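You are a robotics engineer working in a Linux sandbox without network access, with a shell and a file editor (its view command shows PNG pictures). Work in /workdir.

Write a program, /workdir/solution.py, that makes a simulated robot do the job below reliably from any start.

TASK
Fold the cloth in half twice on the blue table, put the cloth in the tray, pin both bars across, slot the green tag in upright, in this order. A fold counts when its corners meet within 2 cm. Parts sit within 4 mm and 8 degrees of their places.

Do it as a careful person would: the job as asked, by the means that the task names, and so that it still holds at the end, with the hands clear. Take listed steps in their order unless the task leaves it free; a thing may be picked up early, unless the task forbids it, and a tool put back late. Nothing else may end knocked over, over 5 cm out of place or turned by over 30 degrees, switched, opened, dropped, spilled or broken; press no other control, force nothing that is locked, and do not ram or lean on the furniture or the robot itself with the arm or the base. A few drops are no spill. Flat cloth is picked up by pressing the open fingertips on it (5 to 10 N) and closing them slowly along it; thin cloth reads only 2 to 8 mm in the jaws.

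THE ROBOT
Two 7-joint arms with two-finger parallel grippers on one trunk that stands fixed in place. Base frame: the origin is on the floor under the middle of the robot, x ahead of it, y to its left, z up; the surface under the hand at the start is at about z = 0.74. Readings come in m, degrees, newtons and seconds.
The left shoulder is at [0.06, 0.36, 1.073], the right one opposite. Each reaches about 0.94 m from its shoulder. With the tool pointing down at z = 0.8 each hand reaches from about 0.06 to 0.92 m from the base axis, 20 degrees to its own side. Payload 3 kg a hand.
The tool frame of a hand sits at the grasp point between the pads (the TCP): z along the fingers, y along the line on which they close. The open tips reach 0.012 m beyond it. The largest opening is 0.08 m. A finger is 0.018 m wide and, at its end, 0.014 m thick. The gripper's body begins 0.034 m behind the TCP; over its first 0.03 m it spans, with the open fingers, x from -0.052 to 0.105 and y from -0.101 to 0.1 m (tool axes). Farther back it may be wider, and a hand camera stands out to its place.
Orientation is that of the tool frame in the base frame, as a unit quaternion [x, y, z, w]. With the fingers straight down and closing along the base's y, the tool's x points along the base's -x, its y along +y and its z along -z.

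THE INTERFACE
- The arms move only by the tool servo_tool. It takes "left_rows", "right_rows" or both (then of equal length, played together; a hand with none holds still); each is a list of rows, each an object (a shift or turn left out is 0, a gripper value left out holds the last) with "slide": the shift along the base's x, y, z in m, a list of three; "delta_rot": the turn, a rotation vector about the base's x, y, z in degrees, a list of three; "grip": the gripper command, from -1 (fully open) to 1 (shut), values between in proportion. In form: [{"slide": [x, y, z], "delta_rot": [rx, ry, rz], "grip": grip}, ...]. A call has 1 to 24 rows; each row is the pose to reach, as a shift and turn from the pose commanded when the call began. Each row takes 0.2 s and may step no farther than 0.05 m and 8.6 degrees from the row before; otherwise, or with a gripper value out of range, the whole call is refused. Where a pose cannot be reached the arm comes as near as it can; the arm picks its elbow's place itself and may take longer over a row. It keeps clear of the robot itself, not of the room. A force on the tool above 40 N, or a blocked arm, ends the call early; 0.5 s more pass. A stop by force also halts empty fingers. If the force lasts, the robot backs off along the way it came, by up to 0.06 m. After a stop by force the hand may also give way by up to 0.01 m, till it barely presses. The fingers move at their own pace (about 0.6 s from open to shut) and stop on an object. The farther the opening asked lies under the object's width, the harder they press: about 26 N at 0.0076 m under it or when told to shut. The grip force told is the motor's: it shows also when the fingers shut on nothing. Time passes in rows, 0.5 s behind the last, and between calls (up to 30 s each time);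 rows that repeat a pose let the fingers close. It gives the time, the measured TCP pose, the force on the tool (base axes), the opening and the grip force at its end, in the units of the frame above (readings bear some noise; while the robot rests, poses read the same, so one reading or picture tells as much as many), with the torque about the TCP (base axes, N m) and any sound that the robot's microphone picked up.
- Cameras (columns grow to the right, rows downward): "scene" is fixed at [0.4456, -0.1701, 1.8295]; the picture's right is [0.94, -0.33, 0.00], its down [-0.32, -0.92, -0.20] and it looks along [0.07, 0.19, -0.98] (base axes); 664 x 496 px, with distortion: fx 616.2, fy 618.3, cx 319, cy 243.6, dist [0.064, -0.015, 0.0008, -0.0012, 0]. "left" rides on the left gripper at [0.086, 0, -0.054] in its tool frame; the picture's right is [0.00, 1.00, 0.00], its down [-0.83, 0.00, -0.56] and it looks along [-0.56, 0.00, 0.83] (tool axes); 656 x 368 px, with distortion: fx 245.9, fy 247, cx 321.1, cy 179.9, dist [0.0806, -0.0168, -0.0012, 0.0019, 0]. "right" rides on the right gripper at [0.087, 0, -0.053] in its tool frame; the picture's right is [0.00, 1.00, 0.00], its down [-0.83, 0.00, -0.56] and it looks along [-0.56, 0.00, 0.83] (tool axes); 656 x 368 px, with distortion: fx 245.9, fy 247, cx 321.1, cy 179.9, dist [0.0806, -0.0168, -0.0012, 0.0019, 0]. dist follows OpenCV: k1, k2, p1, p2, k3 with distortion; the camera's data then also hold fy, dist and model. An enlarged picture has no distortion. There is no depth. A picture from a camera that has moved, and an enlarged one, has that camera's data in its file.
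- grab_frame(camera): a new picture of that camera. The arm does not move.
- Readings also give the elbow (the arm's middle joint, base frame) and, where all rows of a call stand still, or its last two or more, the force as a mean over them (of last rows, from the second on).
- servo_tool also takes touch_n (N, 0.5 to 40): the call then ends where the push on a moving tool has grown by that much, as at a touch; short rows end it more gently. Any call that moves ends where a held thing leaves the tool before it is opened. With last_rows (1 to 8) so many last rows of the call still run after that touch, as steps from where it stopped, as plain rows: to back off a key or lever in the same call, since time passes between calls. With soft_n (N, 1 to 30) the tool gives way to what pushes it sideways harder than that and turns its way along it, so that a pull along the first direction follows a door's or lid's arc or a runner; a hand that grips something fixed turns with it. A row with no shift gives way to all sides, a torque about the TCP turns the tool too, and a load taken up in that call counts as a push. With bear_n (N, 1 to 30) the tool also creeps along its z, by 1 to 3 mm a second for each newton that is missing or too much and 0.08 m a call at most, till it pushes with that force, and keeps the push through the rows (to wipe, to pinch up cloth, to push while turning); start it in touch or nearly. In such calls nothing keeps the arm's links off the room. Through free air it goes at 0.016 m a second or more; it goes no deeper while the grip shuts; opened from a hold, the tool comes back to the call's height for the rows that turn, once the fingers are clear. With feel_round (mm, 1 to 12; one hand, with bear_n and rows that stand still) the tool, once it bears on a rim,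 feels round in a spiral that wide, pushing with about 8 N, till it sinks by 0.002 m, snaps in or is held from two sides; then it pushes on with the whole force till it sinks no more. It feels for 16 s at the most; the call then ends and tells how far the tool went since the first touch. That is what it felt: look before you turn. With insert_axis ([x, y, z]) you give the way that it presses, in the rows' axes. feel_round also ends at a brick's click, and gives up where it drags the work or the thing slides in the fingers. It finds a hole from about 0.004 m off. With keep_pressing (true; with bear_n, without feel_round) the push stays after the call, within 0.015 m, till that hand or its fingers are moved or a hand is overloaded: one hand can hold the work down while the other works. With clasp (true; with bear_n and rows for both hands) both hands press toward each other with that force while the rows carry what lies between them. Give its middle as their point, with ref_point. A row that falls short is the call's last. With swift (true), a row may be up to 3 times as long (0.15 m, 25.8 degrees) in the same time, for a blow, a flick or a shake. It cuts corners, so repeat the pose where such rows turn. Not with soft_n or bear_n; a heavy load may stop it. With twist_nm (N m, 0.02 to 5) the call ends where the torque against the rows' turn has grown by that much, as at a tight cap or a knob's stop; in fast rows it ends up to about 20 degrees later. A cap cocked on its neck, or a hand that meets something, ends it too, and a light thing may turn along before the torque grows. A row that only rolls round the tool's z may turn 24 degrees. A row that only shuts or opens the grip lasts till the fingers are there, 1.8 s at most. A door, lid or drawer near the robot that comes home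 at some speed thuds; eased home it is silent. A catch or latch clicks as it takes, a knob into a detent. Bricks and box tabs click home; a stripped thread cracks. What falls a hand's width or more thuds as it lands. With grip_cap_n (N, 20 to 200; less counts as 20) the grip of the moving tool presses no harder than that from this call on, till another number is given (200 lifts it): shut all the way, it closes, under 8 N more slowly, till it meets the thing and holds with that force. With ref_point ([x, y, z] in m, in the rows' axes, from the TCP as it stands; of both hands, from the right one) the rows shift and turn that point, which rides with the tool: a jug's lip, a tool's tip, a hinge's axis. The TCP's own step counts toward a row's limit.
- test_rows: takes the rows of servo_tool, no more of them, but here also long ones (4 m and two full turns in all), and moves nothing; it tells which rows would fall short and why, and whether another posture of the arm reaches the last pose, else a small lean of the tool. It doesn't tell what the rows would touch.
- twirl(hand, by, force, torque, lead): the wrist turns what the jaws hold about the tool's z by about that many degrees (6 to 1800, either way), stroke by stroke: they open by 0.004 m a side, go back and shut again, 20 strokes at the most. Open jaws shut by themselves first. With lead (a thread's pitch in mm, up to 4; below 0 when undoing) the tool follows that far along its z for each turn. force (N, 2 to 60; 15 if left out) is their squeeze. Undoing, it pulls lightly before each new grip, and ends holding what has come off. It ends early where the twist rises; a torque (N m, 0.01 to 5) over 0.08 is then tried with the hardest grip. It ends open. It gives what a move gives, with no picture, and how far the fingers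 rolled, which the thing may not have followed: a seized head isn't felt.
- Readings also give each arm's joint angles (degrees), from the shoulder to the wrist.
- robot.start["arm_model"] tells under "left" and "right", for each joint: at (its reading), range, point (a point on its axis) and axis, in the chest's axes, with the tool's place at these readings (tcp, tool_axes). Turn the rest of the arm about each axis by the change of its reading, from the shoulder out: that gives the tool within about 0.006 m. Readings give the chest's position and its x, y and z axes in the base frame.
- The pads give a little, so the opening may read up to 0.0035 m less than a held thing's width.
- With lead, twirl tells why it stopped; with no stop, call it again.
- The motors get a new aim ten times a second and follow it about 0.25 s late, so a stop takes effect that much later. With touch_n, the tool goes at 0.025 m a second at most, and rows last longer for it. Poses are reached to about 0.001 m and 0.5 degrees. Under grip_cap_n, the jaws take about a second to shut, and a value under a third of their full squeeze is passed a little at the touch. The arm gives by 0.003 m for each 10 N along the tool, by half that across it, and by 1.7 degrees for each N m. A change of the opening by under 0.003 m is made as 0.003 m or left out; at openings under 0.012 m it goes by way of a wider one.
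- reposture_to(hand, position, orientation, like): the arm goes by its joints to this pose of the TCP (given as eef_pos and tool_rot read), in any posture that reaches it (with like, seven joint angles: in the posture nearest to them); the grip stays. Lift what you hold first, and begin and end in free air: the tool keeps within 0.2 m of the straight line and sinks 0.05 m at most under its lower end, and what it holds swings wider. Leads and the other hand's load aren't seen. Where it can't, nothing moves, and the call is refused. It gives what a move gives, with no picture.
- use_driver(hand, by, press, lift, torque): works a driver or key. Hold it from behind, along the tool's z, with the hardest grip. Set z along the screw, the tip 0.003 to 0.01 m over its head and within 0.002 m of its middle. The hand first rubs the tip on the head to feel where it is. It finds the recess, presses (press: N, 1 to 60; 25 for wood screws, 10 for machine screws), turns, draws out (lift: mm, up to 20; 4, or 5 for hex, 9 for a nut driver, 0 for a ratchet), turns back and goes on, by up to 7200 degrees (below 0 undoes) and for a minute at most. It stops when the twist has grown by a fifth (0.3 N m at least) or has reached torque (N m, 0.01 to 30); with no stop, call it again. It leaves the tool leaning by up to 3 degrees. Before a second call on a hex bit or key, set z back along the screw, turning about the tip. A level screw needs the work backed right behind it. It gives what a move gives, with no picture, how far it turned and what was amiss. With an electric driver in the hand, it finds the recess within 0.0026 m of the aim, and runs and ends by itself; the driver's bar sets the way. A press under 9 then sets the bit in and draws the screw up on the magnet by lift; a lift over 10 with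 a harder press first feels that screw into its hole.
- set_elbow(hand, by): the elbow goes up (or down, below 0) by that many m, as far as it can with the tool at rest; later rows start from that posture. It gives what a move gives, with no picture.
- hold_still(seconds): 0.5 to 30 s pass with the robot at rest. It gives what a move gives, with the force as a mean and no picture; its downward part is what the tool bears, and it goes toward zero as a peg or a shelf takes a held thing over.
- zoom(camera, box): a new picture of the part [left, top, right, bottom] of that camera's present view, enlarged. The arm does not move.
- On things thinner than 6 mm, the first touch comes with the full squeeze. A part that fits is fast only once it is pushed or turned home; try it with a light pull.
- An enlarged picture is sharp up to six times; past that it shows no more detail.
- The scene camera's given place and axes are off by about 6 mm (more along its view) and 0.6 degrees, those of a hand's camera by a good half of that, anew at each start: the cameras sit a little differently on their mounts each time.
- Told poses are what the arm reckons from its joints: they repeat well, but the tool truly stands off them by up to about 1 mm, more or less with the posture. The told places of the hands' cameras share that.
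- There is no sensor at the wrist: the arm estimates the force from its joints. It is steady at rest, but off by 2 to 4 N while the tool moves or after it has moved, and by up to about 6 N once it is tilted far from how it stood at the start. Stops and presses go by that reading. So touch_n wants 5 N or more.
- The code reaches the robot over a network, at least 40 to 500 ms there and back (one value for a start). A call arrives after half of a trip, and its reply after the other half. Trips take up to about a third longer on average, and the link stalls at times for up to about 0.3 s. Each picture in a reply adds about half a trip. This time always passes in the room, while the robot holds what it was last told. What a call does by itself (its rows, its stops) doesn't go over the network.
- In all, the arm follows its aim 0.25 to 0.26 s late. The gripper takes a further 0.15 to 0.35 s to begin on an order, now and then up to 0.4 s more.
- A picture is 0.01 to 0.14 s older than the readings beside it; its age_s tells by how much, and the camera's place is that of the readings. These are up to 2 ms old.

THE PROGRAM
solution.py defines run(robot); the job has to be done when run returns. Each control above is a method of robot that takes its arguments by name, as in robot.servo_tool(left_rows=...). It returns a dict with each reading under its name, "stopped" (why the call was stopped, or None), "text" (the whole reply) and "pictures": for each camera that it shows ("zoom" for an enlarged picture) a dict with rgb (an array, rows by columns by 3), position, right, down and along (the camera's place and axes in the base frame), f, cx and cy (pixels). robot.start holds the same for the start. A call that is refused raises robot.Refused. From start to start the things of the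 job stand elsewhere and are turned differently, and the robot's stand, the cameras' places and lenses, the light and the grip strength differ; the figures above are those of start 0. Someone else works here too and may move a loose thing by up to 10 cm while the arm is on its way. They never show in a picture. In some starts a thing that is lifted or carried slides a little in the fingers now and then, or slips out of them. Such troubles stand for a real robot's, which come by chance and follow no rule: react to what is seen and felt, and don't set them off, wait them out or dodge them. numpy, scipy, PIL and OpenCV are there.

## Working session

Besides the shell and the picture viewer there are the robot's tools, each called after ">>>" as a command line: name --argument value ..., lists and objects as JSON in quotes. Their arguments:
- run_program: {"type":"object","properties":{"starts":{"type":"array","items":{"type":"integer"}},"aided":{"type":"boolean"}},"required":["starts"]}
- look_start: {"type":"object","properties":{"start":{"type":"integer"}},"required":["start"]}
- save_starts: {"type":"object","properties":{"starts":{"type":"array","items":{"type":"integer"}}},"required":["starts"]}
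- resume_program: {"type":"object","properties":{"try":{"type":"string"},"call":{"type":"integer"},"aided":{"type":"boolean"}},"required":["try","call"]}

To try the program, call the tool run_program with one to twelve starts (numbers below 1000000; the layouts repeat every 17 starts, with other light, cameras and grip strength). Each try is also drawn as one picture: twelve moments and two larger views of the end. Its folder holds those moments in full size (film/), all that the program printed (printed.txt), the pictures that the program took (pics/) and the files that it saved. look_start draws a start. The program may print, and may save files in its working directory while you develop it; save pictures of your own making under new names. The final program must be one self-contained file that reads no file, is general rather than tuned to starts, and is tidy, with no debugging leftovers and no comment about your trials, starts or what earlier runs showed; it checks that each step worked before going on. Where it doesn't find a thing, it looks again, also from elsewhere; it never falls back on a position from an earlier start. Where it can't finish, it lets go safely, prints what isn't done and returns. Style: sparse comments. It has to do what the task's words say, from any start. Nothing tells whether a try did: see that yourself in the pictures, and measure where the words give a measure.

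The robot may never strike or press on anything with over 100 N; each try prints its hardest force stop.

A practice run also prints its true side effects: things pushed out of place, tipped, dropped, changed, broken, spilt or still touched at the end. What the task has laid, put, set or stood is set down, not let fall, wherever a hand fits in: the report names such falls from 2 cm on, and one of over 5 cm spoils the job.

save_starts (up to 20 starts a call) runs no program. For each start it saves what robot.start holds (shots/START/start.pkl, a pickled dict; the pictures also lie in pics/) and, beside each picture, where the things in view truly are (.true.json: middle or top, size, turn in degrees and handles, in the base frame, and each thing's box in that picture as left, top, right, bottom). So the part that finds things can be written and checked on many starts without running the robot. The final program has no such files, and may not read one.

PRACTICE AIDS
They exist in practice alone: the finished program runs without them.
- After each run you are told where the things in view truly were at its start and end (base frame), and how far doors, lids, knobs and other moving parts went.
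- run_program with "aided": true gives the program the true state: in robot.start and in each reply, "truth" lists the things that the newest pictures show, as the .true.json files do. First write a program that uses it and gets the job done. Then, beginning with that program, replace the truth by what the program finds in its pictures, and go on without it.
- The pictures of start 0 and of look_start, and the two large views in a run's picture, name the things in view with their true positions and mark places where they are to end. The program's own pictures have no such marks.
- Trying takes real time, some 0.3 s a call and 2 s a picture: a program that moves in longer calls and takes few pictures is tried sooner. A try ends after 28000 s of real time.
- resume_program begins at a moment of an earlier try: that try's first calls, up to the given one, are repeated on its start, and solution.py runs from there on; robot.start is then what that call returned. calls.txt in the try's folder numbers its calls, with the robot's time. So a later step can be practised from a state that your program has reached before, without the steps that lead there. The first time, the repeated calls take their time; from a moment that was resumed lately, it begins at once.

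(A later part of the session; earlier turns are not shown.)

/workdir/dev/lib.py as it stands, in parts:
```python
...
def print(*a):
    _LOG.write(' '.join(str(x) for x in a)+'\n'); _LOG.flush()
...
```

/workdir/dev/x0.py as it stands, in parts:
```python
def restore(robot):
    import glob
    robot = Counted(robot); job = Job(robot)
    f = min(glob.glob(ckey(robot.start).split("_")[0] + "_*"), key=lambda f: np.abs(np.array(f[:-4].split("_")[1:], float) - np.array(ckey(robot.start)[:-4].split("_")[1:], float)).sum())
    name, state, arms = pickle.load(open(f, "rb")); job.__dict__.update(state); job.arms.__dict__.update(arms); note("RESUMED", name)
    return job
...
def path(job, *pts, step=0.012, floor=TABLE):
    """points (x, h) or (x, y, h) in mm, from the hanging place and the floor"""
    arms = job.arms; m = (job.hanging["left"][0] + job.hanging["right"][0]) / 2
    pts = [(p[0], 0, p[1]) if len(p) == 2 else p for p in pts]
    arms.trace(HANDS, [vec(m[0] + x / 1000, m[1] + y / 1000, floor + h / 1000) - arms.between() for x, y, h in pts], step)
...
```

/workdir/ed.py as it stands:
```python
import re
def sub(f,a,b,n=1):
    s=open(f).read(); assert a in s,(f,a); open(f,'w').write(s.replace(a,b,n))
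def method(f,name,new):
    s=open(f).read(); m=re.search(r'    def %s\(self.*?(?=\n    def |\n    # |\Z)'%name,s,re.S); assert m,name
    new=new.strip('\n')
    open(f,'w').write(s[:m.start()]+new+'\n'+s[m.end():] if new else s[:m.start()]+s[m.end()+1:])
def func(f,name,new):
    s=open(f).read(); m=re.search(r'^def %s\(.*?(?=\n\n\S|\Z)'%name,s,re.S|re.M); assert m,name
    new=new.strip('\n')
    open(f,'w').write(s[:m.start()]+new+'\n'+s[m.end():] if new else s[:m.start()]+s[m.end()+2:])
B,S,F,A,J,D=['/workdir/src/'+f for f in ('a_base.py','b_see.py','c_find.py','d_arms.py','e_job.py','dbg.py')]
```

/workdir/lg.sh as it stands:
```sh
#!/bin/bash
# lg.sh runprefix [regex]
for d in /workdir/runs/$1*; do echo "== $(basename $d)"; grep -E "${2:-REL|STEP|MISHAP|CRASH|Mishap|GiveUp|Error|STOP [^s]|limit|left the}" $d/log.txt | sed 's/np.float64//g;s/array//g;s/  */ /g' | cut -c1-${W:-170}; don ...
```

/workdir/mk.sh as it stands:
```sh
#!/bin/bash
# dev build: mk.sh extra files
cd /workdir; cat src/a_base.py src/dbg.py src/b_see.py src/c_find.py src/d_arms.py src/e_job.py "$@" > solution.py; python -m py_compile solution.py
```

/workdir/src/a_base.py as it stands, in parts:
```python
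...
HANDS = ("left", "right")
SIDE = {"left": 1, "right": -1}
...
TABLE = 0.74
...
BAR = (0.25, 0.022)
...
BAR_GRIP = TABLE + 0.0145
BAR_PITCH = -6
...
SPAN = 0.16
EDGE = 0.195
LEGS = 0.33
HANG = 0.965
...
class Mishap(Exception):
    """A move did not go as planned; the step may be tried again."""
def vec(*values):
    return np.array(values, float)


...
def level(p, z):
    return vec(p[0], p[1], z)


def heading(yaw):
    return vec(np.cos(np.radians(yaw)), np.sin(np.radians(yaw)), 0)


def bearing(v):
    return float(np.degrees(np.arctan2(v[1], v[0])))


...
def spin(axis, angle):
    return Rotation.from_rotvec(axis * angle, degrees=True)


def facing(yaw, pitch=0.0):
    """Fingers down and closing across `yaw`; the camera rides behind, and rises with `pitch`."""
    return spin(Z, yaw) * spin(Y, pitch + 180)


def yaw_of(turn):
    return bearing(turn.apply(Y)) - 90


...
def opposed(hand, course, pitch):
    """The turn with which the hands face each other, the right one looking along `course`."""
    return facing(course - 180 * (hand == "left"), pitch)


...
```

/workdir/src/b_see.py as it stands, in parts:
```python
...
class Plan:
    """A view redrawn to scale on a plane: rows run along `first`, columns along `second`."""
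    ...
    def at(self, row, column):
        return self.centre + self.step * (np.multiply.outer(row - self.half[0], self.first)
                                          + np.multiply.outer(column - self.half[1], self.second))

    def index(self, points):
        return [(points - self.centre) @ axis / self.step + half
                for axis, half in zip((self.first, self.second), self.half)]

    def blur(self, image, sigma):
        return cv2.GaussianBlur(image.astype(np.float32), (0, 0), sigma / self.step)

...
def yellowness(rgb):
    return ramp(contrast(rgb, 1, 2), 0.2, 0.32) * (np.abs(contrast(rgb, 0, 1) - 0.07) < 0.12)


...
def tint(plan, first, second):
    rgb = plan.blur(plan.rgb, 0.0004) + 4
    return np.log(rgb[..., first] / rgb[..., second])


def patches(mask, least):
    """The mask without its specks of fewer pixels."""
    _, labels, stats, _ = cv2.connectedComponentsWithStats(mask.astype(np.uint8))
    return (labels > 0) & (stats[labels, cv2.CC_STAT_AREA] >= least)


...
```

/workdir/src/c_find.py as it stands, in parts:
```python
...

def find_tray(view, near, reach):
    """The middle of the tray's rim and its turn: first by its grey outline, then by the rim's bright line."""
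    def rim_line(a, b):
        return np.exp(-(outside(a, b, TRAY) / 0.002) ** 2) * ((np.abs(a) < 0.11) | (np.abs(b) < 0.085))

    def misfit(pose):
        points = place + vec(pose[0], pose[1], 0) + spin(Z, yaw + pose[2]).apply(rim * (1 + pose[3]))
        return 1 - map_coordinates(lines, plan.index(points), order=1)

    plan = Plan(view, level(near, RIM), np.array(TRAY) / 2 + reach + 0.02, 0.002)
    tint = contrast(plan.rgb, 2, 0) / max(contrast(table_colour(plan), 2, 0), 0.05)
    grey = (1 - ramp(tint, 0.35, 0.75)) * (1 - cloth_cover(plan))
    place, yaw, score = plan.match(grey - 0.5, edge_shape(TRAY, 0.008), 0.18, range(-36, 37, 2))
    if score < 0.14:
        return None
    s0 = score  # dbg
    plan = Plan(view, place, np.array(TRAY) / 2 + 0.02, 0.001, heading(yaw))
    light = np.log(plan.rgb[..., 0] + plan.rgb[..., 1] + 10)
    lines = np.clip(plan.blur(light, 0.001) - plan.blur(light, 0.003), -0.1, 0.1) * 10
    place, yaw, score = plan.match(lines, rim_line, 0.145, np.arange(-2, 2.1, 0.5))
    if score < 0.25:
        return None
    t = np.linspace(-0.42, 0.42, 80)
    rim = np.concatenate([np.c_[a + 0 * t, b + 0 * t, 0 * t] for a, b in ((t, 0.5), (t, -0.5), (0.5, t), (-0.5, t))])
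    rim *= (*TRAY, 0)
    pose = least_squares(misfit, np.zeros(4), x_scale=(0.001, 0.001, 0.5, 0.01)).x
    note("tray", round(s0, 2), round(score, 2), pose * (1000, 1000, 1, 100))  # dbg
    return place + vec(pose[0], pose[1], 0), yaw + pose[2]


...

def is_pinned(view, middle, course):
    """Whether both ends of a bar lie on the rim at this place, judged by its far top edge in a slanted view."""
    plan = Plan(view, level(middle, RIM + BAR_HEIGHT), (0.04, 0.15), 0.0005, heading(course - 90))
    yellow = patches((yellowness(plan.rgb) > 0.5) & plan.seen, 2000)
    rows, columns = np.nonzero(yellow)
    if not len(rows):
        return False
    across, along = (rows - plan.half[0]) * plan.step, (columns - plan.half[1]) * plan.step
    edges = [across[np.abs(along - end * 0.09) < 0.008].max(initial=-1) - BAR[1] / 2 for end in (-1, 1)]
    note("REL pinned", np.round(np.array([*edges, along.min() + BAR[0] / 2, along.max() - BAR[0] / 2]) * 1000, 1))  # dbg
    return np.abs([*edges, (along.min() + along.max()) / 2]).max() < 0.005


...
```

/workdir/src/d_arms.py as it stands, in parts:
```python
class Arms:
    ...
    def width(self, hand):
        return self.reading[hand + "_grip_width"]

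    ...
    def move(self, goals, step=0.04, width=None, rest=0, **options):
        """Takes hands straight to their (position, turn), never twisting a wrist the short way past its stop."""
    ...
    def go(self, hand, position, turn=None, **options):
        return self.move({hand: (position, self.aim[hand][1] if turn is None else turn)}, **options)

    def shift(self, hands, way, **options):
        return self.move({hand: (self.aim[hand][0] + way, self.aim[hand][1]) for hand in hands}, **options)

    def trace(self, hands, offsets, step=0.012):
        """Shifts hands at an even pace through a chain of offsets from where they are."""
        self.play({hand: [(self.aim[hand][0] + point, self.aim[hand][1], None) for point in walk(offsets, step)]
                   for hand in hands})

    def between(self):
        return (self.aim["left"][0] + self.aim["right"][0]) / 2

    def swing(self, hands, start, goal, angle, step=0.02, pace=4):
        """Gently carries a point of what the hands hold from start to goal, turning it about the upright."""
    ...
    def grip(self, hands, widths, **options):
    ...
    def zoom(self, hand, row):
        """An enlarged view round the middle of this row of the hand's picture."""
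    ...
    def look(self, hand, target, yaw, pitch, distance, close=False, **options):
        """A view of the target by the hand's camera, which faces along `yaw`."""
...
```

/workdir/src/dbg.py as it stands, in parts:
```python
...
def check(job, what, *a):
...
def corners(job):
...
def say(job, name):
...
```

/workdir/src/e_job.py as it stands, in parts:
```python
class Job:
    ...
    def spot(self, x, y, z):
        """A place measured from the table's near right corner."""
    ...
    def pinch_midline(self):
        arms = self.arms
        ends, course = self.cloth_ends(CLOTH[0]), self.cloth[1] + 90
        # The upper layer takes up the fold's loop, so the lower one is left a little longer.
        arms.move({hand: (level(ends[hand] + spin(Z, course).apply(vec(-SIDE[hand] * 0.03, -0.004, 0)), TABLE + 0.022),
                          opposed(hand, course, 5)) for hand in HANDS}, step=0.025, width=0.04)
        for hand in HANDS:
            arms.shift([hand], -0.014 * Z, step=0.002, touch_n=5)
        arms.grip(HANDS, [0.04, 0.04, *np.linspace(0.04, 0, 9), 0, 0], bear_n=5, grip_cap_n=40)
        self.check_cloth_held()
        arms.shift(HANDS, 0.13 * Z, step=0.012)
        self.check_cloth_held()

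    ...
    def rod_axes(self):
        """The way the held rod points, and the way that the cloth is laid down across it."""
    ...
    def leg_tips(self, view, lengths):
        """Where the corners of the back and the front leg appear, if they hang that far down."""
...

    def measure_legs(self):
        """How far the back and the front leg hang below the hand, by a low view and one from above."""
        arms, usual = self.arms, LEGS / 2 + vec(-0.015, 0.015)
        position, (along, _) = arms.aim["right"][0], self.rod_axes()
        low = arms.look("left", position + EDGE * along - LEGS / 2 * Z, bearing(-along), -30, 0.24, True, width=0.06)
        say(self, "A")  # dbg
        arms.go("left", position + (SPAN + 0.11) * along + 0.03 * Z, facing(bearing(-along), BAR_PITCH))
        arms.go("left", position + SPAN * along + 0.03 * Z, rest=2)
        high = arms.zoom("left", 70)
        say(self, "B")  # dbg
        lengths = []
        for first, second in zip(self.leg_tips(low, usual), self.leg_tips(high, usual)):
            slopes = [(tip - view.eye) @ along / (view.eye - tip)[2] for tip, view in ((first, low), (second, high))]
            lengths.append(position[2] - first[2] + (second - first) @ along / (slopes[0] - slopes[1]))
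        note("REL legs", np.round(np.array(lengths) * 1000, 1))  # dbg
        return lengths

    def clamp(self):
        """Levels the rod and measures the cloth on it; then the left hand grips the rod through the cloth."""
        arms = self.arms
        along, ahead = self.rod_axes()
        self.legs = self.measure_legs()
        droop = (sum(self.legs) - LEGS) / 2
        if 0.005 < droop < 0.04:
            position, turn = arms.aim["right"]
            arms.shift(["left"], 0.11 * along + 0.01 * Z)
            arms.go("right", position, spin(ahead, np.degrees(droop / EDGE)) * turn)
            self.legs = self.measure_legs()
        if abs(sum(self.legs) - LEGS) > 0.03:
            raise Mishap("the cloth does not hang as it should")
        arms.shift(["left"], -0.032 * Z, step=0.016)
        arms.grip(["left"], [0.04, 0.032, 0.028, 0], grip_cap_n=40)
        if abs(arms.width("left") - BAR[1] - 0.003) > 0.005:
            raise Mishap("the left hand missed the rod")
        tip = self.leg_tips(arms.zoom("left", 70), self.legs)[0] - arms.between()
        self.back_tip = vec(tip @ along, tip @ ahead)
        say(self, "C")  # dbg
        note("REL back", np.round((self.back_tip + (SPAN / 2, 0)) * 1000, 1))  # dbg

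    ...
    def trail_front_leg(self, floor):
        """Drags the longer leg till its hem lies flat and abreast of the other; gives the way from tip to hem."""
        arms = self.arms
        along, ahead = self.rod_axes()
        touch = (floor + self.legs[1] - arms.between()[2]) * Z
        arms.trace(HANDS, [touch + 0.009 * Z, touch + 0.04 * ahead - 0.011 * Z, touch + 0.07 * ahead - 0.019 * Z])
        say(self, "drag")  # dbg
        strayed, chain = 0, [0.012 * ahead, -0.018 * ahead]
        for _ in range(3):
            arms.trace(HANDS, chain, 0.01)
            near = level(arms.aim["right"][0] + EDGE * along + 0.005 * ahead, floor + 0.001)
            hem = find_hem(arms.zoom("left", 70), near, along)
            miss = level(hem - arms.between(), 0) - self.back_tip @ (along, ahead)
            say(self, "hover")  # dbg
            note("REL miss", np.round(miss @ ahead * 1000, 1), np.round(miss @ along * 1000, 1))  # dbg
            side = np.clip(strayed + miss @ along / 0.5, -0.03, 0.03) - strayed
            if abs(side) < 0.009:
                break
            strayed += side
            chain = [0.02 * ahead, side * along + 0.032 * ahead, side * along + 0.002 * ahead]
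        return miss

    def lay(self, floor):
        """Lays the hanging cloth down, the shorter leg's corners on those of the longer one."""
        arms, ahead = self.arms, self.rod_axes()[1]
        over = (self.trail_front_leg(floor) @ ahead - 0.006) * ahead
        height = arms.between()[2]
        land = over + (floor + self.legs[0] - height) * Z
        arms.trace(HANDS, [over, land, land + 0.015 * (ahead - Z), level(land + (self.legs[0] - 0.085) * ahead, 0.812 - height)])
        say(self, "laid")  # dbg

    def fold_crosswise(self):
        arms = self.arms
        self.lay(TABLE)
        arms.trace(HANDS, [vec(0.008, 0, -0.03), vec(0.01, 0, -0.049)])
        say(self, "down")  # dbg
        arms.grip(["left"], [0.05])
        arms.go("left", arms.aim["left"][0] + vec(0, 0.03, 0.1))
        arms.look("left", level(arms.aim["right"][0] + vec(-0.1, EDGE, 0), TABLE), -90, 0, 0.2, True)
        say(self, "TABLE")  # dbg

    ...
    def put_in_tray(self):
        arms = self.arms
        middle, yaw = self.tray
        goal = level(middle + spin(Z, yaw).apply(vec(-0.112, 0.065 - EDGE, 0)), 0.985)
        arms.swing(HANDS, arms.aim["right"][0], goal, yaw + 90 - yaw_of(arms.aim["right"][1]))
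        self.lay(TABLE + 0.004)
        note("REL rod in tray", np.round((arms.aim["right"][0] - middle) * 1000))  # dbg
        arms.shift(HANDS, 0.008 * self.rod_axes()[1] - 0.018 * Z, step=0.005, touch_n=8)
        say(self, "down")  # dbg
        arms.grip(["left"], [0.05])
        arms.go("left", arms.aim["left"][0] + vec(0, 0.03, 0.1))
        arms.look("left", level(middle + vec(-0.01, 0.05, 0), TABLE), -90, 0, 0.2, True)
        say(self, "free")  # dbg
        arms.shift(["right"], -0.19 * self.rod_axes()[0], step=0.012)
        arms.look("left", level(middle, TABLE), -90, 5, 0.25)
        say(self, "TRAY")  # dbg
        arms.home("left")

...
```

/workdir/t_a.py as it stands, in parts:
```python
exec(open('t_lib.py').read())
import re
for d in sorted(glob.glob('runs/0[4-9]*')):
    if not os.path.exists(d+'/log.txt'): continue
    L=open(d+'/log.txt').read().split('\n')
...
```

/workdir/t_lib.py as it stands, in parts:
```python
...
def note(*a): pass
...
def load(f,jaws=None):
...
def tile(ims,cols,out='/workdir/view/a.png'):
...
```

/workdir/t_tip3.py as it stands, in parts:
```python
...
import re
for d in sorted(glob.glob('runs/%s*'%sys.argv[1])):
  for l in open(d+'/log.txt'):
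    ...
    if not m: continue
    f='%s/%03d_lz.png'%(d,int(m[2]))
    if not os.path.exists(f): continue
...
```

View /workdir/view/a.png

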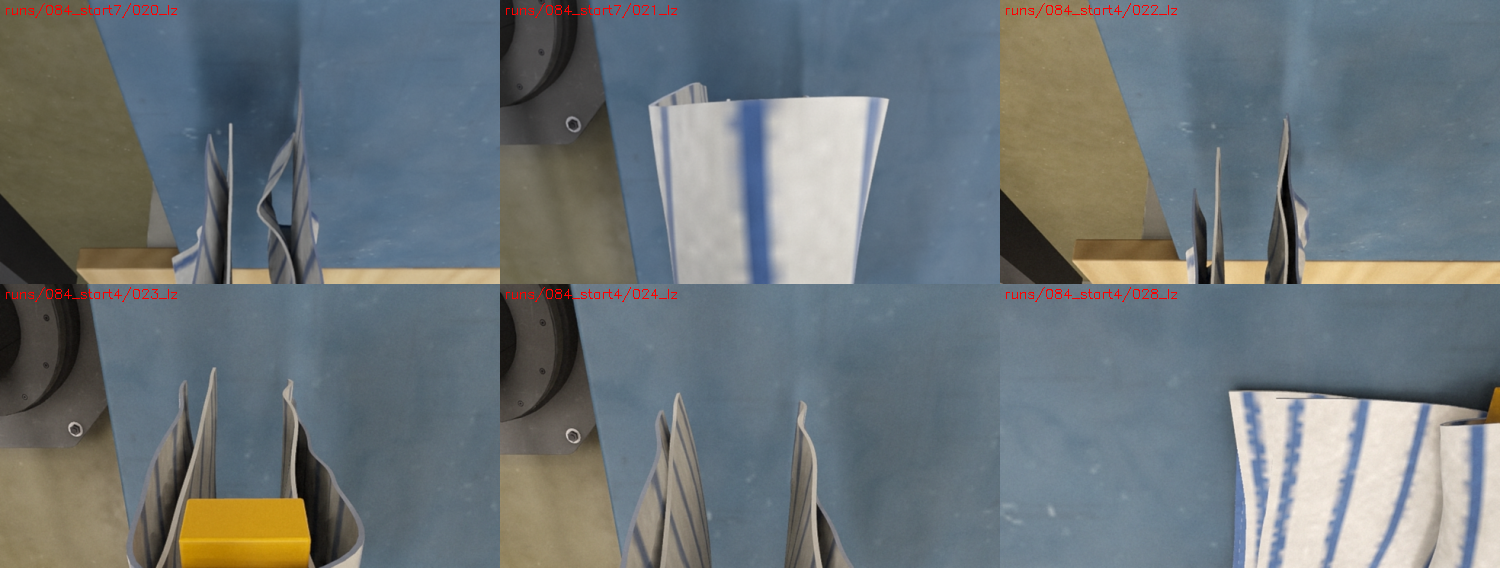

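```bash
cd /workdir; cat > p.py <<'E'
from ed import *
sub(J,'''        # The upper layer takes up the fold's loop, so the lower one is left a little longer.
        arms.move({hand: (level(ends[hand] + spin(Z, course).apply(vec(-SIDE[hand] * 0.03, -0.004, 0)), TABLE + 0.022),
                          opposed(hand, course, 5)) for hand in HANDS}, step=0.025, width=0.04)''',
'''        inward = {"left": vec(-0.03, 0, 0), "right": vec(0.03, 0.002, 0)}
        arms.move({hand: (level(ends[hand] + spin(Z, course).apply(inward[hand]), TABLE + 0.022),
                          opposed(hand, course, 5)) for hand in HANDS}, step=0.025, width=0.04)''')
sub(F,'''def is_pinned(''','''def find_sag(view, tip, ahead):
    """How far the lower edge of a rod's end face, seen from the front, lies under the given place."""
    plan = Plan(view, tip, (0.08, 0.02), 0.0005, -Z, ahead)
    rows = np.nonzero(((yellowness(plan.rgb) > 0.5) & plan.seen).sum(1) > 0.008 / plan.step)[0]
    if len(rows) < 5:
        raise Mishap("the rod's tip is not to be seen")
    return (np.split(rows, np.nonzero(np.diff(rows) > 10)[0] + 1)[0][-1] - plan.half[0]) * plan.step


def is_pinned(''')
method(J,'measure_legs','''
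    def face_rod(self, distance, **options):
        """Brings the open left hand over the line of the rod, this far from the right one."""
        along = self.rod_axes()[0]
        self.arms.go("left", self.arms.aim["right"][0] + distance * along + 0.03 * Z,
                     facing(bearing(-along), BAR_PITCH), width=0.06, **options)

    def level_rod(self):
        """Tilts the right hand till the rod, which may have sagged in the fingers, is level."""
        arms, length = self.arms, self.offset + BAR[0] / 2
        position, (along, ahead) = arms.aim["right"][0], self.rod_axes()
        self.face_rod(SPAN + 0.11, rest=1)
        for _ in range(3):
            sag = find_sag(arms.view("left"), position + length * along + (TABLE - BAR_GRIP) * Z, ahead)
            note("REL sag", round(sag * 1000, 1))  # dbg
            check(self, "held", "right")  # dbg
            if abs(sag) < 0.004:
                return
            arms.go("right", position, spin(ahead, np.degrees(sag / length)) * arms.aim["right"][1], rest=2)

    def measure_legs(self):
        """How far the back and the front leg hang below the hand, by a low view and one from above."""
        arms, usual = self.arms, LEGS / 2 + vec(-0.015, 0.015)
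        position, (along, _) = arms.aim["right"][0], self.rod_axes()
        low = arms.look("left", position + EDGE * along - LEGS / 2 * Z, bearing(-along), -30, 0.24, True)
        say(self, "A")  # dbg
        self.face_rod(SPAN + 0.11)
        self.face_rod(SPAN, rest=2)
        high = arms.zoom("left", 70)
        say(self, "B")  # dbg
        lengths = []
        for first, second in zip(self.leg_tips(low, usual), self.leg_tips(high, usual)):
            slopes = [(tip - view.eye) @ along / (view.eye - tip)[2] for tip, view in ((first, low), (second, high))]
            lengths.append(position[2] - first[2] + (second - first) @ along / (slopes[0] - slopes[1]))
        note("REL legs", np.round(np.array(lengths) * 1000, 1))  # dbg
        if abs(sum(lengths) - LEGS) > 0.03:
            raise Mishap("the cloth does not hang as it should")
        return lengths

    def close_clamp(self):
        """The left hand grips the rod through the cloth, so that the cloth cannot slide."""
        arms = self.arms
        arms.go("left", arms.aim["right"][0] + SPAN * self.rod_axes()[0] - 0.002 * Z, step=0.016)
        arms.grip(["left"], [0.04, 0.032, 0.028, 0], grip_cap_n=40)
        if abs(arms.width("left") - BAR[1] - 0.003) > 0.005:
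            raise Mishap("the left hand missed the rod")

    def sight_back_leg(self):
        arms = self.arms
        along, ahead = self.rod_axes()
        tip = self.leg_tips(arms.zoom("left", 70), self.legs)[0] - arms.between()
        self.back_tip = vec(tip @ along, tip @ ahead)
        say(self, "C")  # dbg
        note("REL back", np.round((self.back_tip + (SPAN / 2, 0)) * 1000, 1))  # dbg
''')
method(J,'clamp','''
    def clamp(self):
        self.level_rod()
        self.legs = self.measure_legs()
        self.close_clamp()
        self.sight_back_leg()
''')
sub(J,"strayed + miss @ along / 0.5, -0.03, 0.03) - strayed\n            if abs(side) < 0.009:","strayed + (miss @ along - 0.007) / 0.5, -0.03, 0.03) - strayed\n            if abs(side) < 0.007:")
sub(J,"@ ahead - 0.006) * ahead","@ ahead - 0.009) * ahead")
sub(J,'''            say(self, "hover")  # dbg''','''            self.hem = hem
            say(self, "hover")  # dbg''')
sub(J,'''    def fold_crosswise(self):''','''    def inspect(self, floor):
        """The left hand lets go and looks down on the corners."""
        arms = self.arms
        along, ahead = self.rod_axes()
        arms.grip(["left"], [0.044])
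        arms.shift(["left"], 0.06 * Z + 0.01 * along, step=0.02)
        view = arms.look("left", level(self.hem + 0.015 * ahead, floor), bearing(-along), 0, 0.2, True)
        note("HEM", self.hem.tolist())  # dbg
        say(self, "free")  # dbg

    def lift_again(self):
        arms, ahead = self.arms, self.rod_axes()[1]
        self.face_rod(SPAN)
        self.close_clamp()
        say(self, "reclamp")  # dbg
        rise = (HANG - arms.between()[2]) * Z
        arms.trace(HANDS, [0.4 * rise - 0.02 * ahead, 0.75 * rise - 0.07 * ahead, rise - 0.09 * ahead], 0.015)
        say(self, "up")  # dbg

    def fold_crosswise(self):''')
sub(J,'''arms.aim["right"][0] + distance * along + 0.03 * Z,
                     facing(bearing(-along), BAR_PITCH), width=0.06, **options)''','''arms.aim["right"][0] + distance * along + 0.03 * Z,
                     facing(bearing(-along), BAR_PITCH), **options)''')
sub(J,"self.face_rod(SPAN + 0.11, rest=1)","self.face_rod(SPAN + 0.11, width=0.06, rest=1)")
E
python3 p.py; cat > dev/x1.py <<'E'


def run(robot):
    job = restore(robot); arms = job.arms
    try:
        job.lay(TABLE)
        arms.trace(HANDS, [vec(0.008, 0, -0.03), vec(0.01, 0, -0.049)])
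        say(job, "down")
        job.inspect(TABLE)
        job.lift_again()
        job.sight_back_leg()
        for n in range(2):
            middle, yaw = job.tray
            goal = level(middle + spin(Z, yaw).apply(vec(-0.112, 0.065 - EDGE, 0)), 0.985)
            arms.swing(HANDS, arms.aim["right"][0], goal, yaw + 90 - yaw_of(arms.aim["right"][1]))
            job.lay(TABLE + 0.004)
            note("REL rod in tray", np.round((arms.aim["right"][0] - middle) * 1000))
            arms.shift(HANDS, 0.008 * job.rod_axes()[1] - 0.018 * Z, step=0.005, touch_n=8)
            say(job, "down")
            job.inspect(TABLE + 0.004)
            if n == 0:
                job.lift_again()
                arms.shift(HANDS, 0.02 * Z)
                arms.swing(HANDS, arms.aim["right"][0], job.spot(0.08, 0.13, 0.985), 0)
                job.sight_back_leg()
        arms.shift(["right"], -0.19 * job.rod_axes()[0], step=0.012)
        arms.look("left", level(middle, TABLE), -90, 5, 0.25)
        say(job, "TRAY")
    except Exception:
        import traceback; note("CRASH", traceback.format_exc()[-500:].replace("\n", " | "))
E
./mk.sh dev/x1.py
```

```text
(no output)
```

>>> resume_program --try "083_start3" --call 110 --aided true

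```text
start 3: the program crashed; ended at 238 s after 0 calls; force stops 0; side effects: ks bar is still touched; ticking is still touched; picture: runs/085_start3/film.png
truly, at the start (base frame, m): cloth middle [0.554, -0.097, 0.741], its own corners [[0.432, 0.098, 0.741], [0.409, -0.261, 0.742], [0.667, -0.287, 0.741], [0.691, 0.072, 0.741]], 100% lying open; blue table top [0.699, 0.365, 0.74], turned -90.0 degrees; tray top [0.595, 0.265, 0.744], turned -90.0 degrees; keeper bar middle [0.845, -0.051, 0.748], turned 90.0 degrees; keeper bar middle [0.786, -0.096, 0.748], turned -88.0 degrees; green tag middle [0.755, 0.08, 0.78], turned -90.0 degrees; tray middle [0.589, 0.265, 0.767], turned -90.0 degrees; binding roll middle [0.51, 0.465, 0.756], turned 90.0 degrees; swatch pad middle [0.65, 0.465, 0.752], turned -180.0 degrees; brown mailer right inner wall middle [0.57, 0.564, 0.741], turned to 0.0 degrees (shut 90.0, open 0.0); leaflet middle [0.893, 0.375, 0.873], turned -90.0 degrees; brown mailer right wall top middle [0.57, 0.595, 0.741], turned to 0.0 degrees (shut 90.0, open 0.0); red tag middle [0.815, 0.08, 0.78], turned -90.0 degrees
truly, at the end (base frame, m): cloth middle [0.478, -0.031, 0.889], its own corners [[0.442, 0.027, 0.816], [0.493, 0.018, 0.787], [0.502, 0.031, 0.783], [0.435, 0.033, 0.835]], 12% lying open; blue table top [0.699, 0.365, 0.74], turned -90.0 degrees; tray top [0.595, 0.265, 0.744], turned -90.0 degrees; keeper bar middle [0.479, -0.086, 0.957], turned 90.0 degrees; keeper bar middle [0.786, -0.096, 0.748], turned -88.0 degrees; green tag middle [0.755, 0.08, 0.78], turned -90.0 degrees; tray middle [0.589, 0.265, 0.767], turned -90.0 degrees; red tag middle [0.815, 0.08, 0.78], turned -90.0 degrees
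truly, parts that move: brown mailer right inner wall turns from 90 (shut) to 0 (open) degrees: 0 at the start, 0 to 0 on the way, 0 at the end; brown mailer right wall top turns from 90 (shut) to 0 (open) degrees: 0 at the start, 0 to 0 on the way, 0 at the end; brown mailer right front ear turns from 90 (shut) to 0 (open) degrees: -0 at the start, -0 to -0 on the way, -0 at the end; brown mailer right outer wall turns from 90 (shut) to 0 (open) degrees: 0 at the start, 0 to 0 on the way, 0 at the end; brown mailer front wall turns from 90 (shut) to 0 (open) degrees: 0 at the start, 0 to 0 on the way, 0 at the end; brown mailer right back ear turns from 90 (shut) to 0 (open) degrees: 0 at the start, 0 to 0 on the way, 0 at the end
Traceback (most recent call last):
  File "solution.py", line 1285, in run
    job = restore(robot); arms = job.arms
          ^^^^^^^
NameError: name 'restore' is not defined
```

```bash
cd /workdir; W=150 ./lg.sh 085
```

```text
== 085_start3
```

```bash
cd /workdir; sed -n '1,8p' dev/x0.py > dev/xr.py; cat dev/xr.py | tail -3 | cut -c1-80; sed -i '/^def tips/d' dev/xr.py; ./mk.sh dev/xr.py dev/x1.py
```

```text
    f = min(glob.glob(ckey(robot.start).split("_")[0] + "_*"), key=lambda f: np.
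    name, state, arms = pickle.load(open(f, "rb")); job.__dict__.update(state); 
    return job
```

>>> resume_program --try "083_start3" --call 110 --aided true

```text
start 3: the program ran to its end; ended at 347 s after 57 calls; force stops 0; side effects: ks bar is still touched; picture: runs/086_start3/film.png
truly, at the start (base frame, m): cloth middle [0.554, -0.097, 0.741], its own corners [[0.432, 0.098, 0.741], [0.409, -0.261, 0.742], [0.667, -0.287, 0.741], [0.691, 0.072, 0.741]], 100% lying open; blue table top [0.699, 0.365, 0.74], turned -90.0 degrees; tray top [0.595, 0.265, 0.744], turned -90.0 degrees; keeper bar middle [0.845, -0.051, 0.748], turned 90.0 degrees; keeper bar middle [0.786, -0.096, 0.748], turned -88.0 degrees; green tag middle [0.755, 0.08, 0.78], turned -90.0 degrees; tray middle [0.589, 0.265, 0.767], turned -90.0 degrees; binding roll middle [0.51, 0.465, 0.756], turned 90.0 degrees; swatch pad middle [0.65, 0.465, 0.752], turned -180.0 degrees; brown mailer right inner wall middle [0.57, 0.564, 0.741], turned to 0.0 degrees (shut 90.0, open 0.0); leaflet middle [0.893, 0.375, 0.873], turned -90.0 degrees; brown mailer right wall top middle [0.57, 0.595, 0.741], turned to 0.0 degrees (shut 90.0, open 0.0); red tag middle [0.815, 0.08, 0.78], turned -90.0 degrees
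truly, at the end (base frame, m): cloth middle [0.614, 0.243, 0.757], its own corners [[0.546, 0.318, 0.745], [0.553, 0.296, 0.746], [0.561, 0.31, 0.745], [0.561, 0.319, 0.747]], 23% lying open; blue table top [0.699, 0.365, 0.74], turned -90.0 degrees; tray top [0.595, 0.265, 0.744], turned -90.0 degrees; keeper bar middle [0.632, 0.003, 0.801], turned 90.0 degrees; keeper bar middle [0.786, -0.096, 0.748], turned -88.0 degrees; green tag middle [0.755, 0.08, 0.78], turned -90.0 degrees; tray middle [0.589, 0.265, 0.767], turned -90.0 degrees; red tag middle [0.815, 0.08, 0.78], turned -90.0 degrees; binding roll middle [0.51, 0.465, 0.756], turned 90.0 degrees; leaflet middle [0.893, 0.375, 0.873], turned -90.0 degrees; label roll middle [0.948, -0.08, 0.76], turned 90.0 degrees; label roll middle [0.94, -0.155, 0.76], turned 90.0 degrees; label roll middle [0.94, -0.005, 0.76], turned 90.0 degrees; brown mailer right inner wall middle [0.57, 0.564, 0.741], turned to 0.0 degrees (shut 90.0, open 0.0); label roll middle [0.948, -0.23, 0.76], turned 90.0 degrees; brown mailer right wall top middle [0.57, 0.595, 0.741], turned to 0.0 degrees (shut 90.0, open 0.0)
truly, parts that move: brown mailer right inner wall turns from 90 (shut) to 0 (open) degrees: 0 at the start, 0 to 0 on the way, 0 at the end; brown mailer right wall top turns from 90 (shut) to 0 (open) degrees: 0 at the start, 0 to 0 on the way, 0 at the end; brown mailer right front ear turns from 90 (shut) to 0 (open) degrees: -0 at the start, -0 to -0 on the way, -0 at the end; brown mailer right outer wall turns from 90 (shut) to 0 (open) degrees: 0 at the start, 0 to 0 on the way, 0 at the end; brown mailer right back ear turns from 90 (shut) to 0 (open) degrees: 0 at the start, 0 to 0 on the way, 0 at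 the end
```

```bash
cd /workdir; W=150 ./lg.sh 086
```

```text
== 086_start3
 240.2 REL drag x -43 -41 -25 -23 | u 205 198 188 200 | L 129 148 162 163 | GAP 41 top 0.916 p0
 241.9 REL hover x -44 -37 -5 -4 | u 204 200 188 200 | L 130 149 163 164 | GAP 54 top 0.916 p1
 241.9 REL miss 32.7 1.6
 244.6 REL hover x -45 -37 4 8 | u 204 200 193 206 | L 129 148 162 163 | GAP 63 top 0.916 p2
 244.6 REL miss 43.2 6.8
 248.4 REL laid x -91 -96 -101 -97 | u 199 199 190 204 | L 67 69 70 72 | GAP 15 top 0.825 p2
 250.2 REL down x -94 -103 -108 -104 | u 203 204 194 208 | L 13 21 22 24 | GAP 19 top 0.781 p2
 261.6 REL free x -95 -103 -108 -104 | u 204 204 194 209 | L 18 20 21 23 | GAP 17 top 0.787 p3
 267.0 REL reclamp x -90 -98 -104 -100 | u 209 209 199 213 | L 15 20 21 23 | GAP 18 top 0.783 p3
 270.8 REL up x -32 -27 2 17 | u 212 218 184 199 | L 120 128 169 180 | GAP 79 top 0.982 p3
 270.8 REL C x -30 -25 3 13 | u 212 218 185 200 | L 120 128 168 179 | GAP 74 top 0.982 p4
 270.8 REL back [212.2 -27. ]
 281.4 REL drag x -28 -24 -18 -13 | u 212 218 186 201 | L 121 129 164 164 | GAP 51 top 0.925 p4
 283.2 REL hover x -32 -28 7 5 | u 210 217 190 201 | L 120 128 162 164 | GAP 61 top 0.925 p5
 283.2 REL miss 33.2 -12.0
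 286.2 REL hover x -27 -21 -5 27 | u 210 218 200 213 | L 122 130 161 164 | GAP 68 top 0.925 p6
 286.2 REL miss 51.9 -1.2
 290.3 REL laid x -67 -67 -87 -82 | u 217 223 198 212 | L 65 68 65 68 | GAP 32 top 0.829 p6
 290.3 REL rod in tray [ 51. -160. 38.]
 291.6 REL down x -68 -68 -88 -83 | u 218 224 199 213 | L 62 65 62 65 | GAP 32 top 0.826 p6
 297.1 REL free x -67 -68 -89 -83 | u 217 224 198 213 | L 62 65 62 65 | GAP 33 top 0.822 p7
 303.2 REL reclamp x -67 -68 -88 -83 | u 216 223 199 213 | L 62 65 62 65 | GAP 32 top 0.824 p7
 306.6 REL up x -23 -13 -1 13 | u 205 204 179 186 | L 129 149 172 185 | GAP 69 top 0.98 p7
 314.2 REL C x -22 -13 -2 13 | u 205 203 178 188 | L 130 149 174 185 | GAP 67 top 0.999 p8
 314.2 REL back [203. -15.3]
 324.6 REL drag x -22 -13 -27 -26 | u 205 204 179 188 | L 129 148 164 164 | GAP 44 top 0.923 p8
 326.4 REL hover x -23 -14 -8 -6 | u 206 204 179 188 | L 129 149 164 164 | GAP 47 top 0.923 p9
 326.4 REL miss 9.5 -15.6
 329.4 REL hover x -20 -14 16 20 | u 206 204 191 204 | L 128 148 163 163 | GAP 53 top 0.923 p10
 329.4 REL miss 33.1 0.4
 333.1 REL laid x -69 -84 -77 -69 | u 212 210 189 203 | L 67 69 68 69 | GAP 24 top 0.828 p10
 333.1 REL rod in tray [ 32. -160. 38.]
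 334.4 REL down x -70 -85 -78 -70 | u 212 210 189 203 | L 64 66 65 66 | GAP 24 top 0.824 p10
 339.9 REL free x -70 -85 -78 -70 | u 212 211 189 203 | L 63 65 64 65 | GAP 24 top 0.82 p11
 346.8 REL TRAY x -73 -88 -81 -73 | u 401 400 378 392 | L 63 65 64 65 | GAP 24 top 0.804 p12
```

```bash
cd /workdir; cat > p.py <<'E'
from ed import *
sub(F,'''def find_tray(''','''def corner_gap(view, hem, along):
    """How far apart the folded cloth's corners lie, given where the lower pair was laid.

    The top corner, white on white, is told by the first stripe that has no other one close behind it.
    """
    ahead = np.cross(along, Z)
    plan = Plan(view, hem + 0.025 * ahead + 0.004 * Z, (0.04, 0.06), 0.0004, along, ahead)
    red, shade = plan.blur(plan.rgb[..., 0], 0.0005), tint(plan, 2, 0)
    white = patches(red > 0.55 * np.percentile(red, 95) + 0.45 * np.median(red[-20:]), 400)
    if not white.any():
        return np.inf
    inside = cv2.morphologyEx(np.pad(white, 40).astype(np.uint8), cv2.MORPH_CLOSE, np.ones((1, 27)))[40:-40, 40:-40] > 0
    count, labels = cv2.connectedComponents(patches(inside & (shade > np.median(shade[white]) + 0.2), 150).astype(np.uint8))
    ends = []
    for label in range(1, count):
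        rows, columns = np.nonzero(labels == label)
        if rows.min() < 10:
            ends.append(plan.at(rows.max(), columns[rows > rows.max() - 25].mean()))
    ends.sort(key=lambda end: end @ ahead)
    tops = [end - 0.008 * ahead for end, following in zip(ends, ends[1:]) if (following - end) @ ahead > 0.017]
    rows, columns = np.nonzero(white)
    outermost = np.argmax(rows - columns)
    corners = np.array([hem, hem - 0.012 * along, plan.at(rows[outermost], columns[outermost]), *tops[:1]])[:, :2]
    global DBG; DBG = plan, white, labels, corners  # dbg
    note("REL corners", ((corners - hem[:2]) * 1000).round().tolist())  # dbg
    return np.linalg.norm(corners[:, None] - corners, axis=2).max() if tops else np.inf


def find_tray(''')
E
python3 p.py; cat > t_gap.py <<'E'
exec(open('t_lib.py').read())
import re
ims=[]
for d in sorted(sum([glob.glob('runs/%s*'%a) for a in sys.argv[1:]],[])):
  hem=None
  for l in open(d+'/log.txt'):
    m=re.search(r'HEM (.*)',l)
    if m: hem=np.array(eval(m[1]))
    m=re.search(r'REL (TABLE|free) .* p(\d+)',l)
    if not m: continue
    f='%s/%03d_lz.png'%(d,int(m[2]))
    if not os.path.exists(f): continue
    v=load(f); r,q=v.p['poses']['right']; along=heading(yaw_of(q)); ahead=np.cross(along,Z); k=v.k
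    h=hem if hem is not None else level(k[3]+((k[2]-k[3])@ahead/2)*ahead,k[3][2])
    g=corner_gap(v,h,along); plan,white,labels,c=DBG
    im=plan.rgb.copy(); im[labels>0]*=(0.3,0.3,1.5); im[white&~cv2.erode(white.astype(np.uint8),np.ones((3,3))).astype(bool)]=(255,255,0); im=np.ascontiguousarray(np.clip(im,0,255).astype(np.uint8))
    for p in k: a,b=plan.index(p); cv2.circle(im,(int(b),int(a)),3,(0,255,0),-1)
    for p in c: a,b=plan.index(vec(*p,0)); cv2.circle(im,(int(b),int(a)),5,(255,0,0),1)
    t=np.linalg.norm(k[:,None]-k,axis=2).max()
    ims.append(im[::-1]); print(f[5:],'est %.0f true %.0f'%(g*1000,t*1000), 'top err',((c[-1]-k[0][:2])*1000).round(),'hem err',(np.array([(h-(k[2]+k[3])/2)@ahead,(h-k[3])@along])*1000).round())
tile(ims,5)
E
python3 t_gap.py 080 083 084 086
```

```text
080_start1/022_lz.png est 12 true 15 top err [ 0. -1.] hem err [0. 0.]
083_start3/024_lz.png est 20 true 23 top err [ 1. -1.] hem err [ 0. -0.]
083_start3/031_lz.png est 12 true 11 top err [0. 2.] hem err [-0.  0.]
083_start6/024_lz.png est 22 true 26 top err [ 1. -1.] hem err [-0. -0.]
083_start6/032_lz.png est 22 true 24 top err [-1. -3.] hem err [ 0. -0.]
084_start4/028_lz.png est 25 true 18 top err [-17.   3.] hem err [-0.  0.]
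084_start4/035_lz.png est 44 true 30 top err [-1.  1.] hem err [-0. -0.]
086_start3/003_lz.png est 17 true 17 top err [ 1. -1.] hem err [ 1. -4.]
086_start3/007_lz.png est 30 true 33 top err [1. 0.] hem err [ 2. -1.]
086_start3/011_lz.png est 22 true 24 top err [ 0. -0.] hem err [1. 1.]
```

View /workdir/view/a.png

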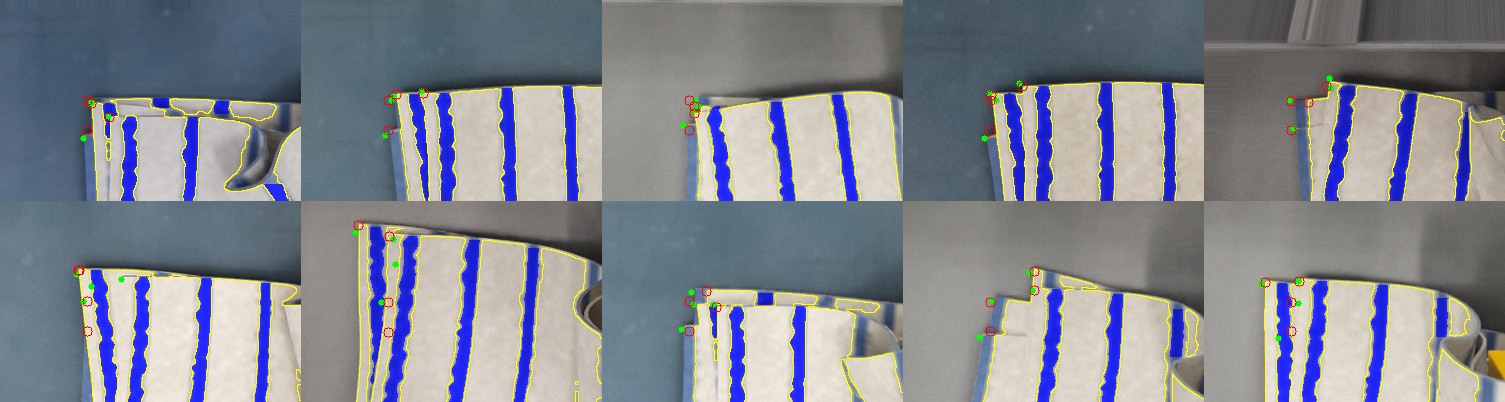

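```bash
cd /workdir; for d in runs/*; do n=$(grep -c "held thing left" $d/calls.txt 2>/dev/null); [ "$n" != "0" ] && [ -n "$n" ] && echo -n "$(basename $d):$n "; done; echo; head -3 runs/083_start6/calls.txt | cut -c1-200; grep -H -B1 "STOP.*left the tool\|STOP.*held thing" runs/*/log.txt | grep -v "w[0-9]\.[0-9] .*| r" | sed 's/runs.//;s/.log.txt//;s/J\[[^]]*\]//g;s/  */ /g' | cut -c1-150 | grep -v "^--" | tail -40
```

```text
1 2.8 s servo_tool
2 4.2 s reposture_to
3 5.6 s reposture_to
063_start2- 90.8 HELD keeper bar [99.3 0.1 -8.2] yaw 0.1 tilt 0 [0.74, 0.756]
063_start2: 93.2 mv r [ 846.9 -393.1 785.8] w0.0 F[1.1, 0.0, -0.8] STOP stopped in row 4 (right hand): the held thing left the tool; the commanded pos
068_start0- 112.0 mv l [531.9 19.4 754.8] w50.0 F[-0.5, -1.0, 5.6] | r [ 530.7 -275.4 754.3] w49.6 F[-0.1, 1.2, 1.8] 
072_start0- 112.1 mv l [531.5 19.2 754.9] w50.0 F[-0.7, -1.3, 5.3] | r [ 530.5 -274.8 754.5] w49.6 F[0.3, 0.7, 3.3] 
072_start0: 119.6 mv l [531.1 18.3 755.1] w14.6 F[1.2, 0.0, 1.4] | r [ 530.1 -274.3 754.8] w15.8 F[0.2, 0.4, 0.3] STOP stopped in row 5 (left hand): t
074_start2- 104.5 HELD keeper bar [83.9 0.7 -5.3] yaw -0.2 tilt 0 [0.74, 0.756]
074_start2: 107.0 mv r [ 744.5 -332. 791.3] w0.0 F[1.3, 2.1, 0.5] STOP stopped in row 5 (right hand): the held thing left the tool; the commanded pose
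074_start2- 124.6 HELD keeper bar [84.1 0.9 -6.6] yaw 0.7 tilt 0 [0.74, 0.756]
074_start2: 127.0 mv r [ 745.9 -332.3 795.1] w0.0 F[1.7, 1.3, -0.9] STOP stopped in row 5 (right hand): the held thing left the tool; the commanded po
074_start4- 118.2 mv l [531.6 116.1 755.2] w49.7 F[-1.0, -0.9, 6.2] | r [ 533.8 -175.8 755. ] w49.5 F[1.2, -1.0, 3.8] 
078_start8- 173.9 HELD keeper bar [86.1 0.3 -7.5] yaw 0.7 tilt 0 [0.74, 0.756]
078_start8: 176.7 mv r [ 305.8 -180.2 823.8] w0.0 F[1 0 0] STOP stopped in row 6 (right hand): the held thing left the tool; the commanded pose 
080_start1- 119.7 mv l [542.8 13.7 755.4] w50.0 F[-1 0 8] | r [ 533.9 -276.7 754.5] w49.7 F[0 0 4] 
080_start1: 124.2 mv l [542.3 13.1 755.7] w16.9 F[-1 1 2] | r [ 533.2 -276.3 755.1] w16.6 F[0 1 1] STOP stopped in row 5 (left hand): the held thing l
081_start3- 254.0 mv l [526. 59.1 755.2] w39.7 F[-1 -1 6] | r [ 517.3 -216.9 755. ] w40.0 F[0 1 5] 
081_start3: 262.7 mv l [525.1 58.7 755.5] w10.1 F[1 0 1] | r [ 516.8 -217.1 755.5] w5.5 F[1 1 1] STOP stopped in row 6 (right hand): the held thing le
083_start6- 318.9 mv l [ 419.8 505.2 1047.7] w80.1 F[ 0 -1 0] 
083_start6: 320.0 mv r [ 452.9 -223.9 834.3] w0.0 F[0 0 0] STOP stopped in row 2 (right hand): the held thing left the tool; the commanded pose 
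```

```bash
cd /workdir; grep -B16 -A8 "STOP stopped in row 2 (right hand): the held" runs/083_start6/log.txt | sed 's/J\[[^]]*\]//g;s/  */ /g' | cut -c1-130; echo; grep -B8 -A4 "passed its limit" runs/083_start6/log.txt | sed 's/J\[[^]]*\]//g;s/  */ /g' | cut -c1-130 | head -30; for d in runs/0[5-8]*; do [ -f $d/log.txt ] && echo -n "$(basename $d):$(grep -c 'in hand' $d/log.txt) "; done
```

```text
 301.9 ERR bar [2.5 1.7] 0.0
 301.9 grip 0.0 0.085
 305.9 mv r [ 453. -223.5 824.3] w33.6 F[0 1 0] 
 307.3 mv r [ 452.9 -224.1 779.6] w33.6 F[0 0 1] 
 309.1 mv r [ 453. -223.2 754. ] w33.6 F[ 0 -1 0] 
 310.3 mv r [ 453. -223.3 754. ] w21.3 F[ 0 -1 -1] 
 310.3 pic 035_r
 310.3 hole score 0.47
 310.3 in hand [ 0.75 -1. -0. ]
 310.3 HELD keeper bar [83.3 1.2 -6. ] yaw 0.2 tilt 0 [0.74, 0.756]
 312.2 mv r [ 452.9 -223.6 794.2] w21.3 F[ 0 0 -2] 
 315.4 mv l [ 545.2 247.6 1021.4] w80.1 F[1 1 1] 
 315.4 pic 036_l
 315.4 tray 0.31 0.7 [ 0.1 -0. 0.02 0.5 ]
 315.4 ERR tray [0.9 0.1] 0.02
 318.9 mv l [ 419.8 505.2 1047.7] w80.1 F[ 0 -1 0] 
 320.0 mv r [ 452.9 -223.9 834.3] w0.0 F[0 0 0] STOP stopped in row 2 (right hand): the held thing left the tool; the commanded po
 320.0 MISHAP <lambda> stopped in row 2 (right hand): the held thing left the tool; the commanded pose is now the measured one
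 321.5 mv r [ 453.1 -223.8 834.2] w33.9 F[ 0 0 -1] 
 322.5 mv r [ 452.5 -224. 879.7] w33.9 F[ 1 -1 -1] 
 325.9 mv r [ 801.1 -196.1 957.8] w79.4 F[-1 -1 1] 
 325.9 pic 037_r
 325.9 bar 0.25
 325.9 hole score 0.5
 325.9 hole score 0.5

 80.4 bar 0.2
 80.4 hole score 0.49
 80.4 hole score 0.49
 80.4 ERR bar [1.5 1.1] -0.4
 80.4 grip 0.0 0.085
 84.2 mv r [ 692.6 -244.2 822.4] w32.9 F[-2 0 1] 
 85.6 mv r [ 692.9 -244.6 777.6] w32.9 F[-1 0 0] 
 87.4 mv r [ 693.1 -245. 754. ] w32.9 F[0 0 3] 
 88.6 mv r [ 693. -244.9 754.2] w21.3 F[ 0 -1 2] STOP stopped in row 1 (right hand): the force on the tool passed its limit at 40 
 88.6 MISHAP lay_out_rod stopped in row 1 (right hand): the force on the tool passed its limit at 40 N (the readings are from afte
 89.4 mv r [ 692.9 -245. 754.1] w33.6 F[0 0 2] 
 91.2 mv r [ 692.9 -244.5 879.9] w33.6 F[-1 -1 -1] 
 92.9 mv l [ 420.6 505. 1048.5] w80.1 F[ 1 1 -2] 
 96.3 mv r [ 680.7 -159.5 957.4] w80.1 F[ 0 -1 -1] 
050_start17:0 051_start0:0 051_start2:0 052_start0:0 053_start0:0 054_start0:0 055_start0:0 056_start0:0 057_start0:0 058_start0:0 059_start0:0 060_start0:0 061_start10:0 061_start13:0 061_start15:0 061_start16:0 061_start2:0 061_start29:0 061_start3:0 061_start4:0 061_start8:0 061_start9:0 062_start10:0 062_start13:0 062_start2:0 062_start26:0 062_start4:0 062_start42:0 063_start11:6 063_start2:7 064_start101:0 064_start102:6 064_start103:6 064_start104:6 064_start105:0 064_start106:5 064_start107:6 064_start108:0 064_start109:0 064_start110:6 065_start0:0 065_start4:0 066_start0:0 066_start4:0 067_start0:0 068_start0:1 069_start2:0 069_start4:1 070_start4:0 071_start4:0 072_start0:0 073_start2:0 073_start4:0 074_start2:3 074_start4:6 075_start4:0 076_start4:0 077_start4:0 078_start2:1 078_start8:2 079_start2:2 079_start8:2 080_start1:3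 080_start3:2 081_start2:0 081_start3:0 082_start2:0 082_start3:0 083_start3:6 083_start6:7 084_start4:2 084_start7:2 085_start3:0 086_start3:0 
```

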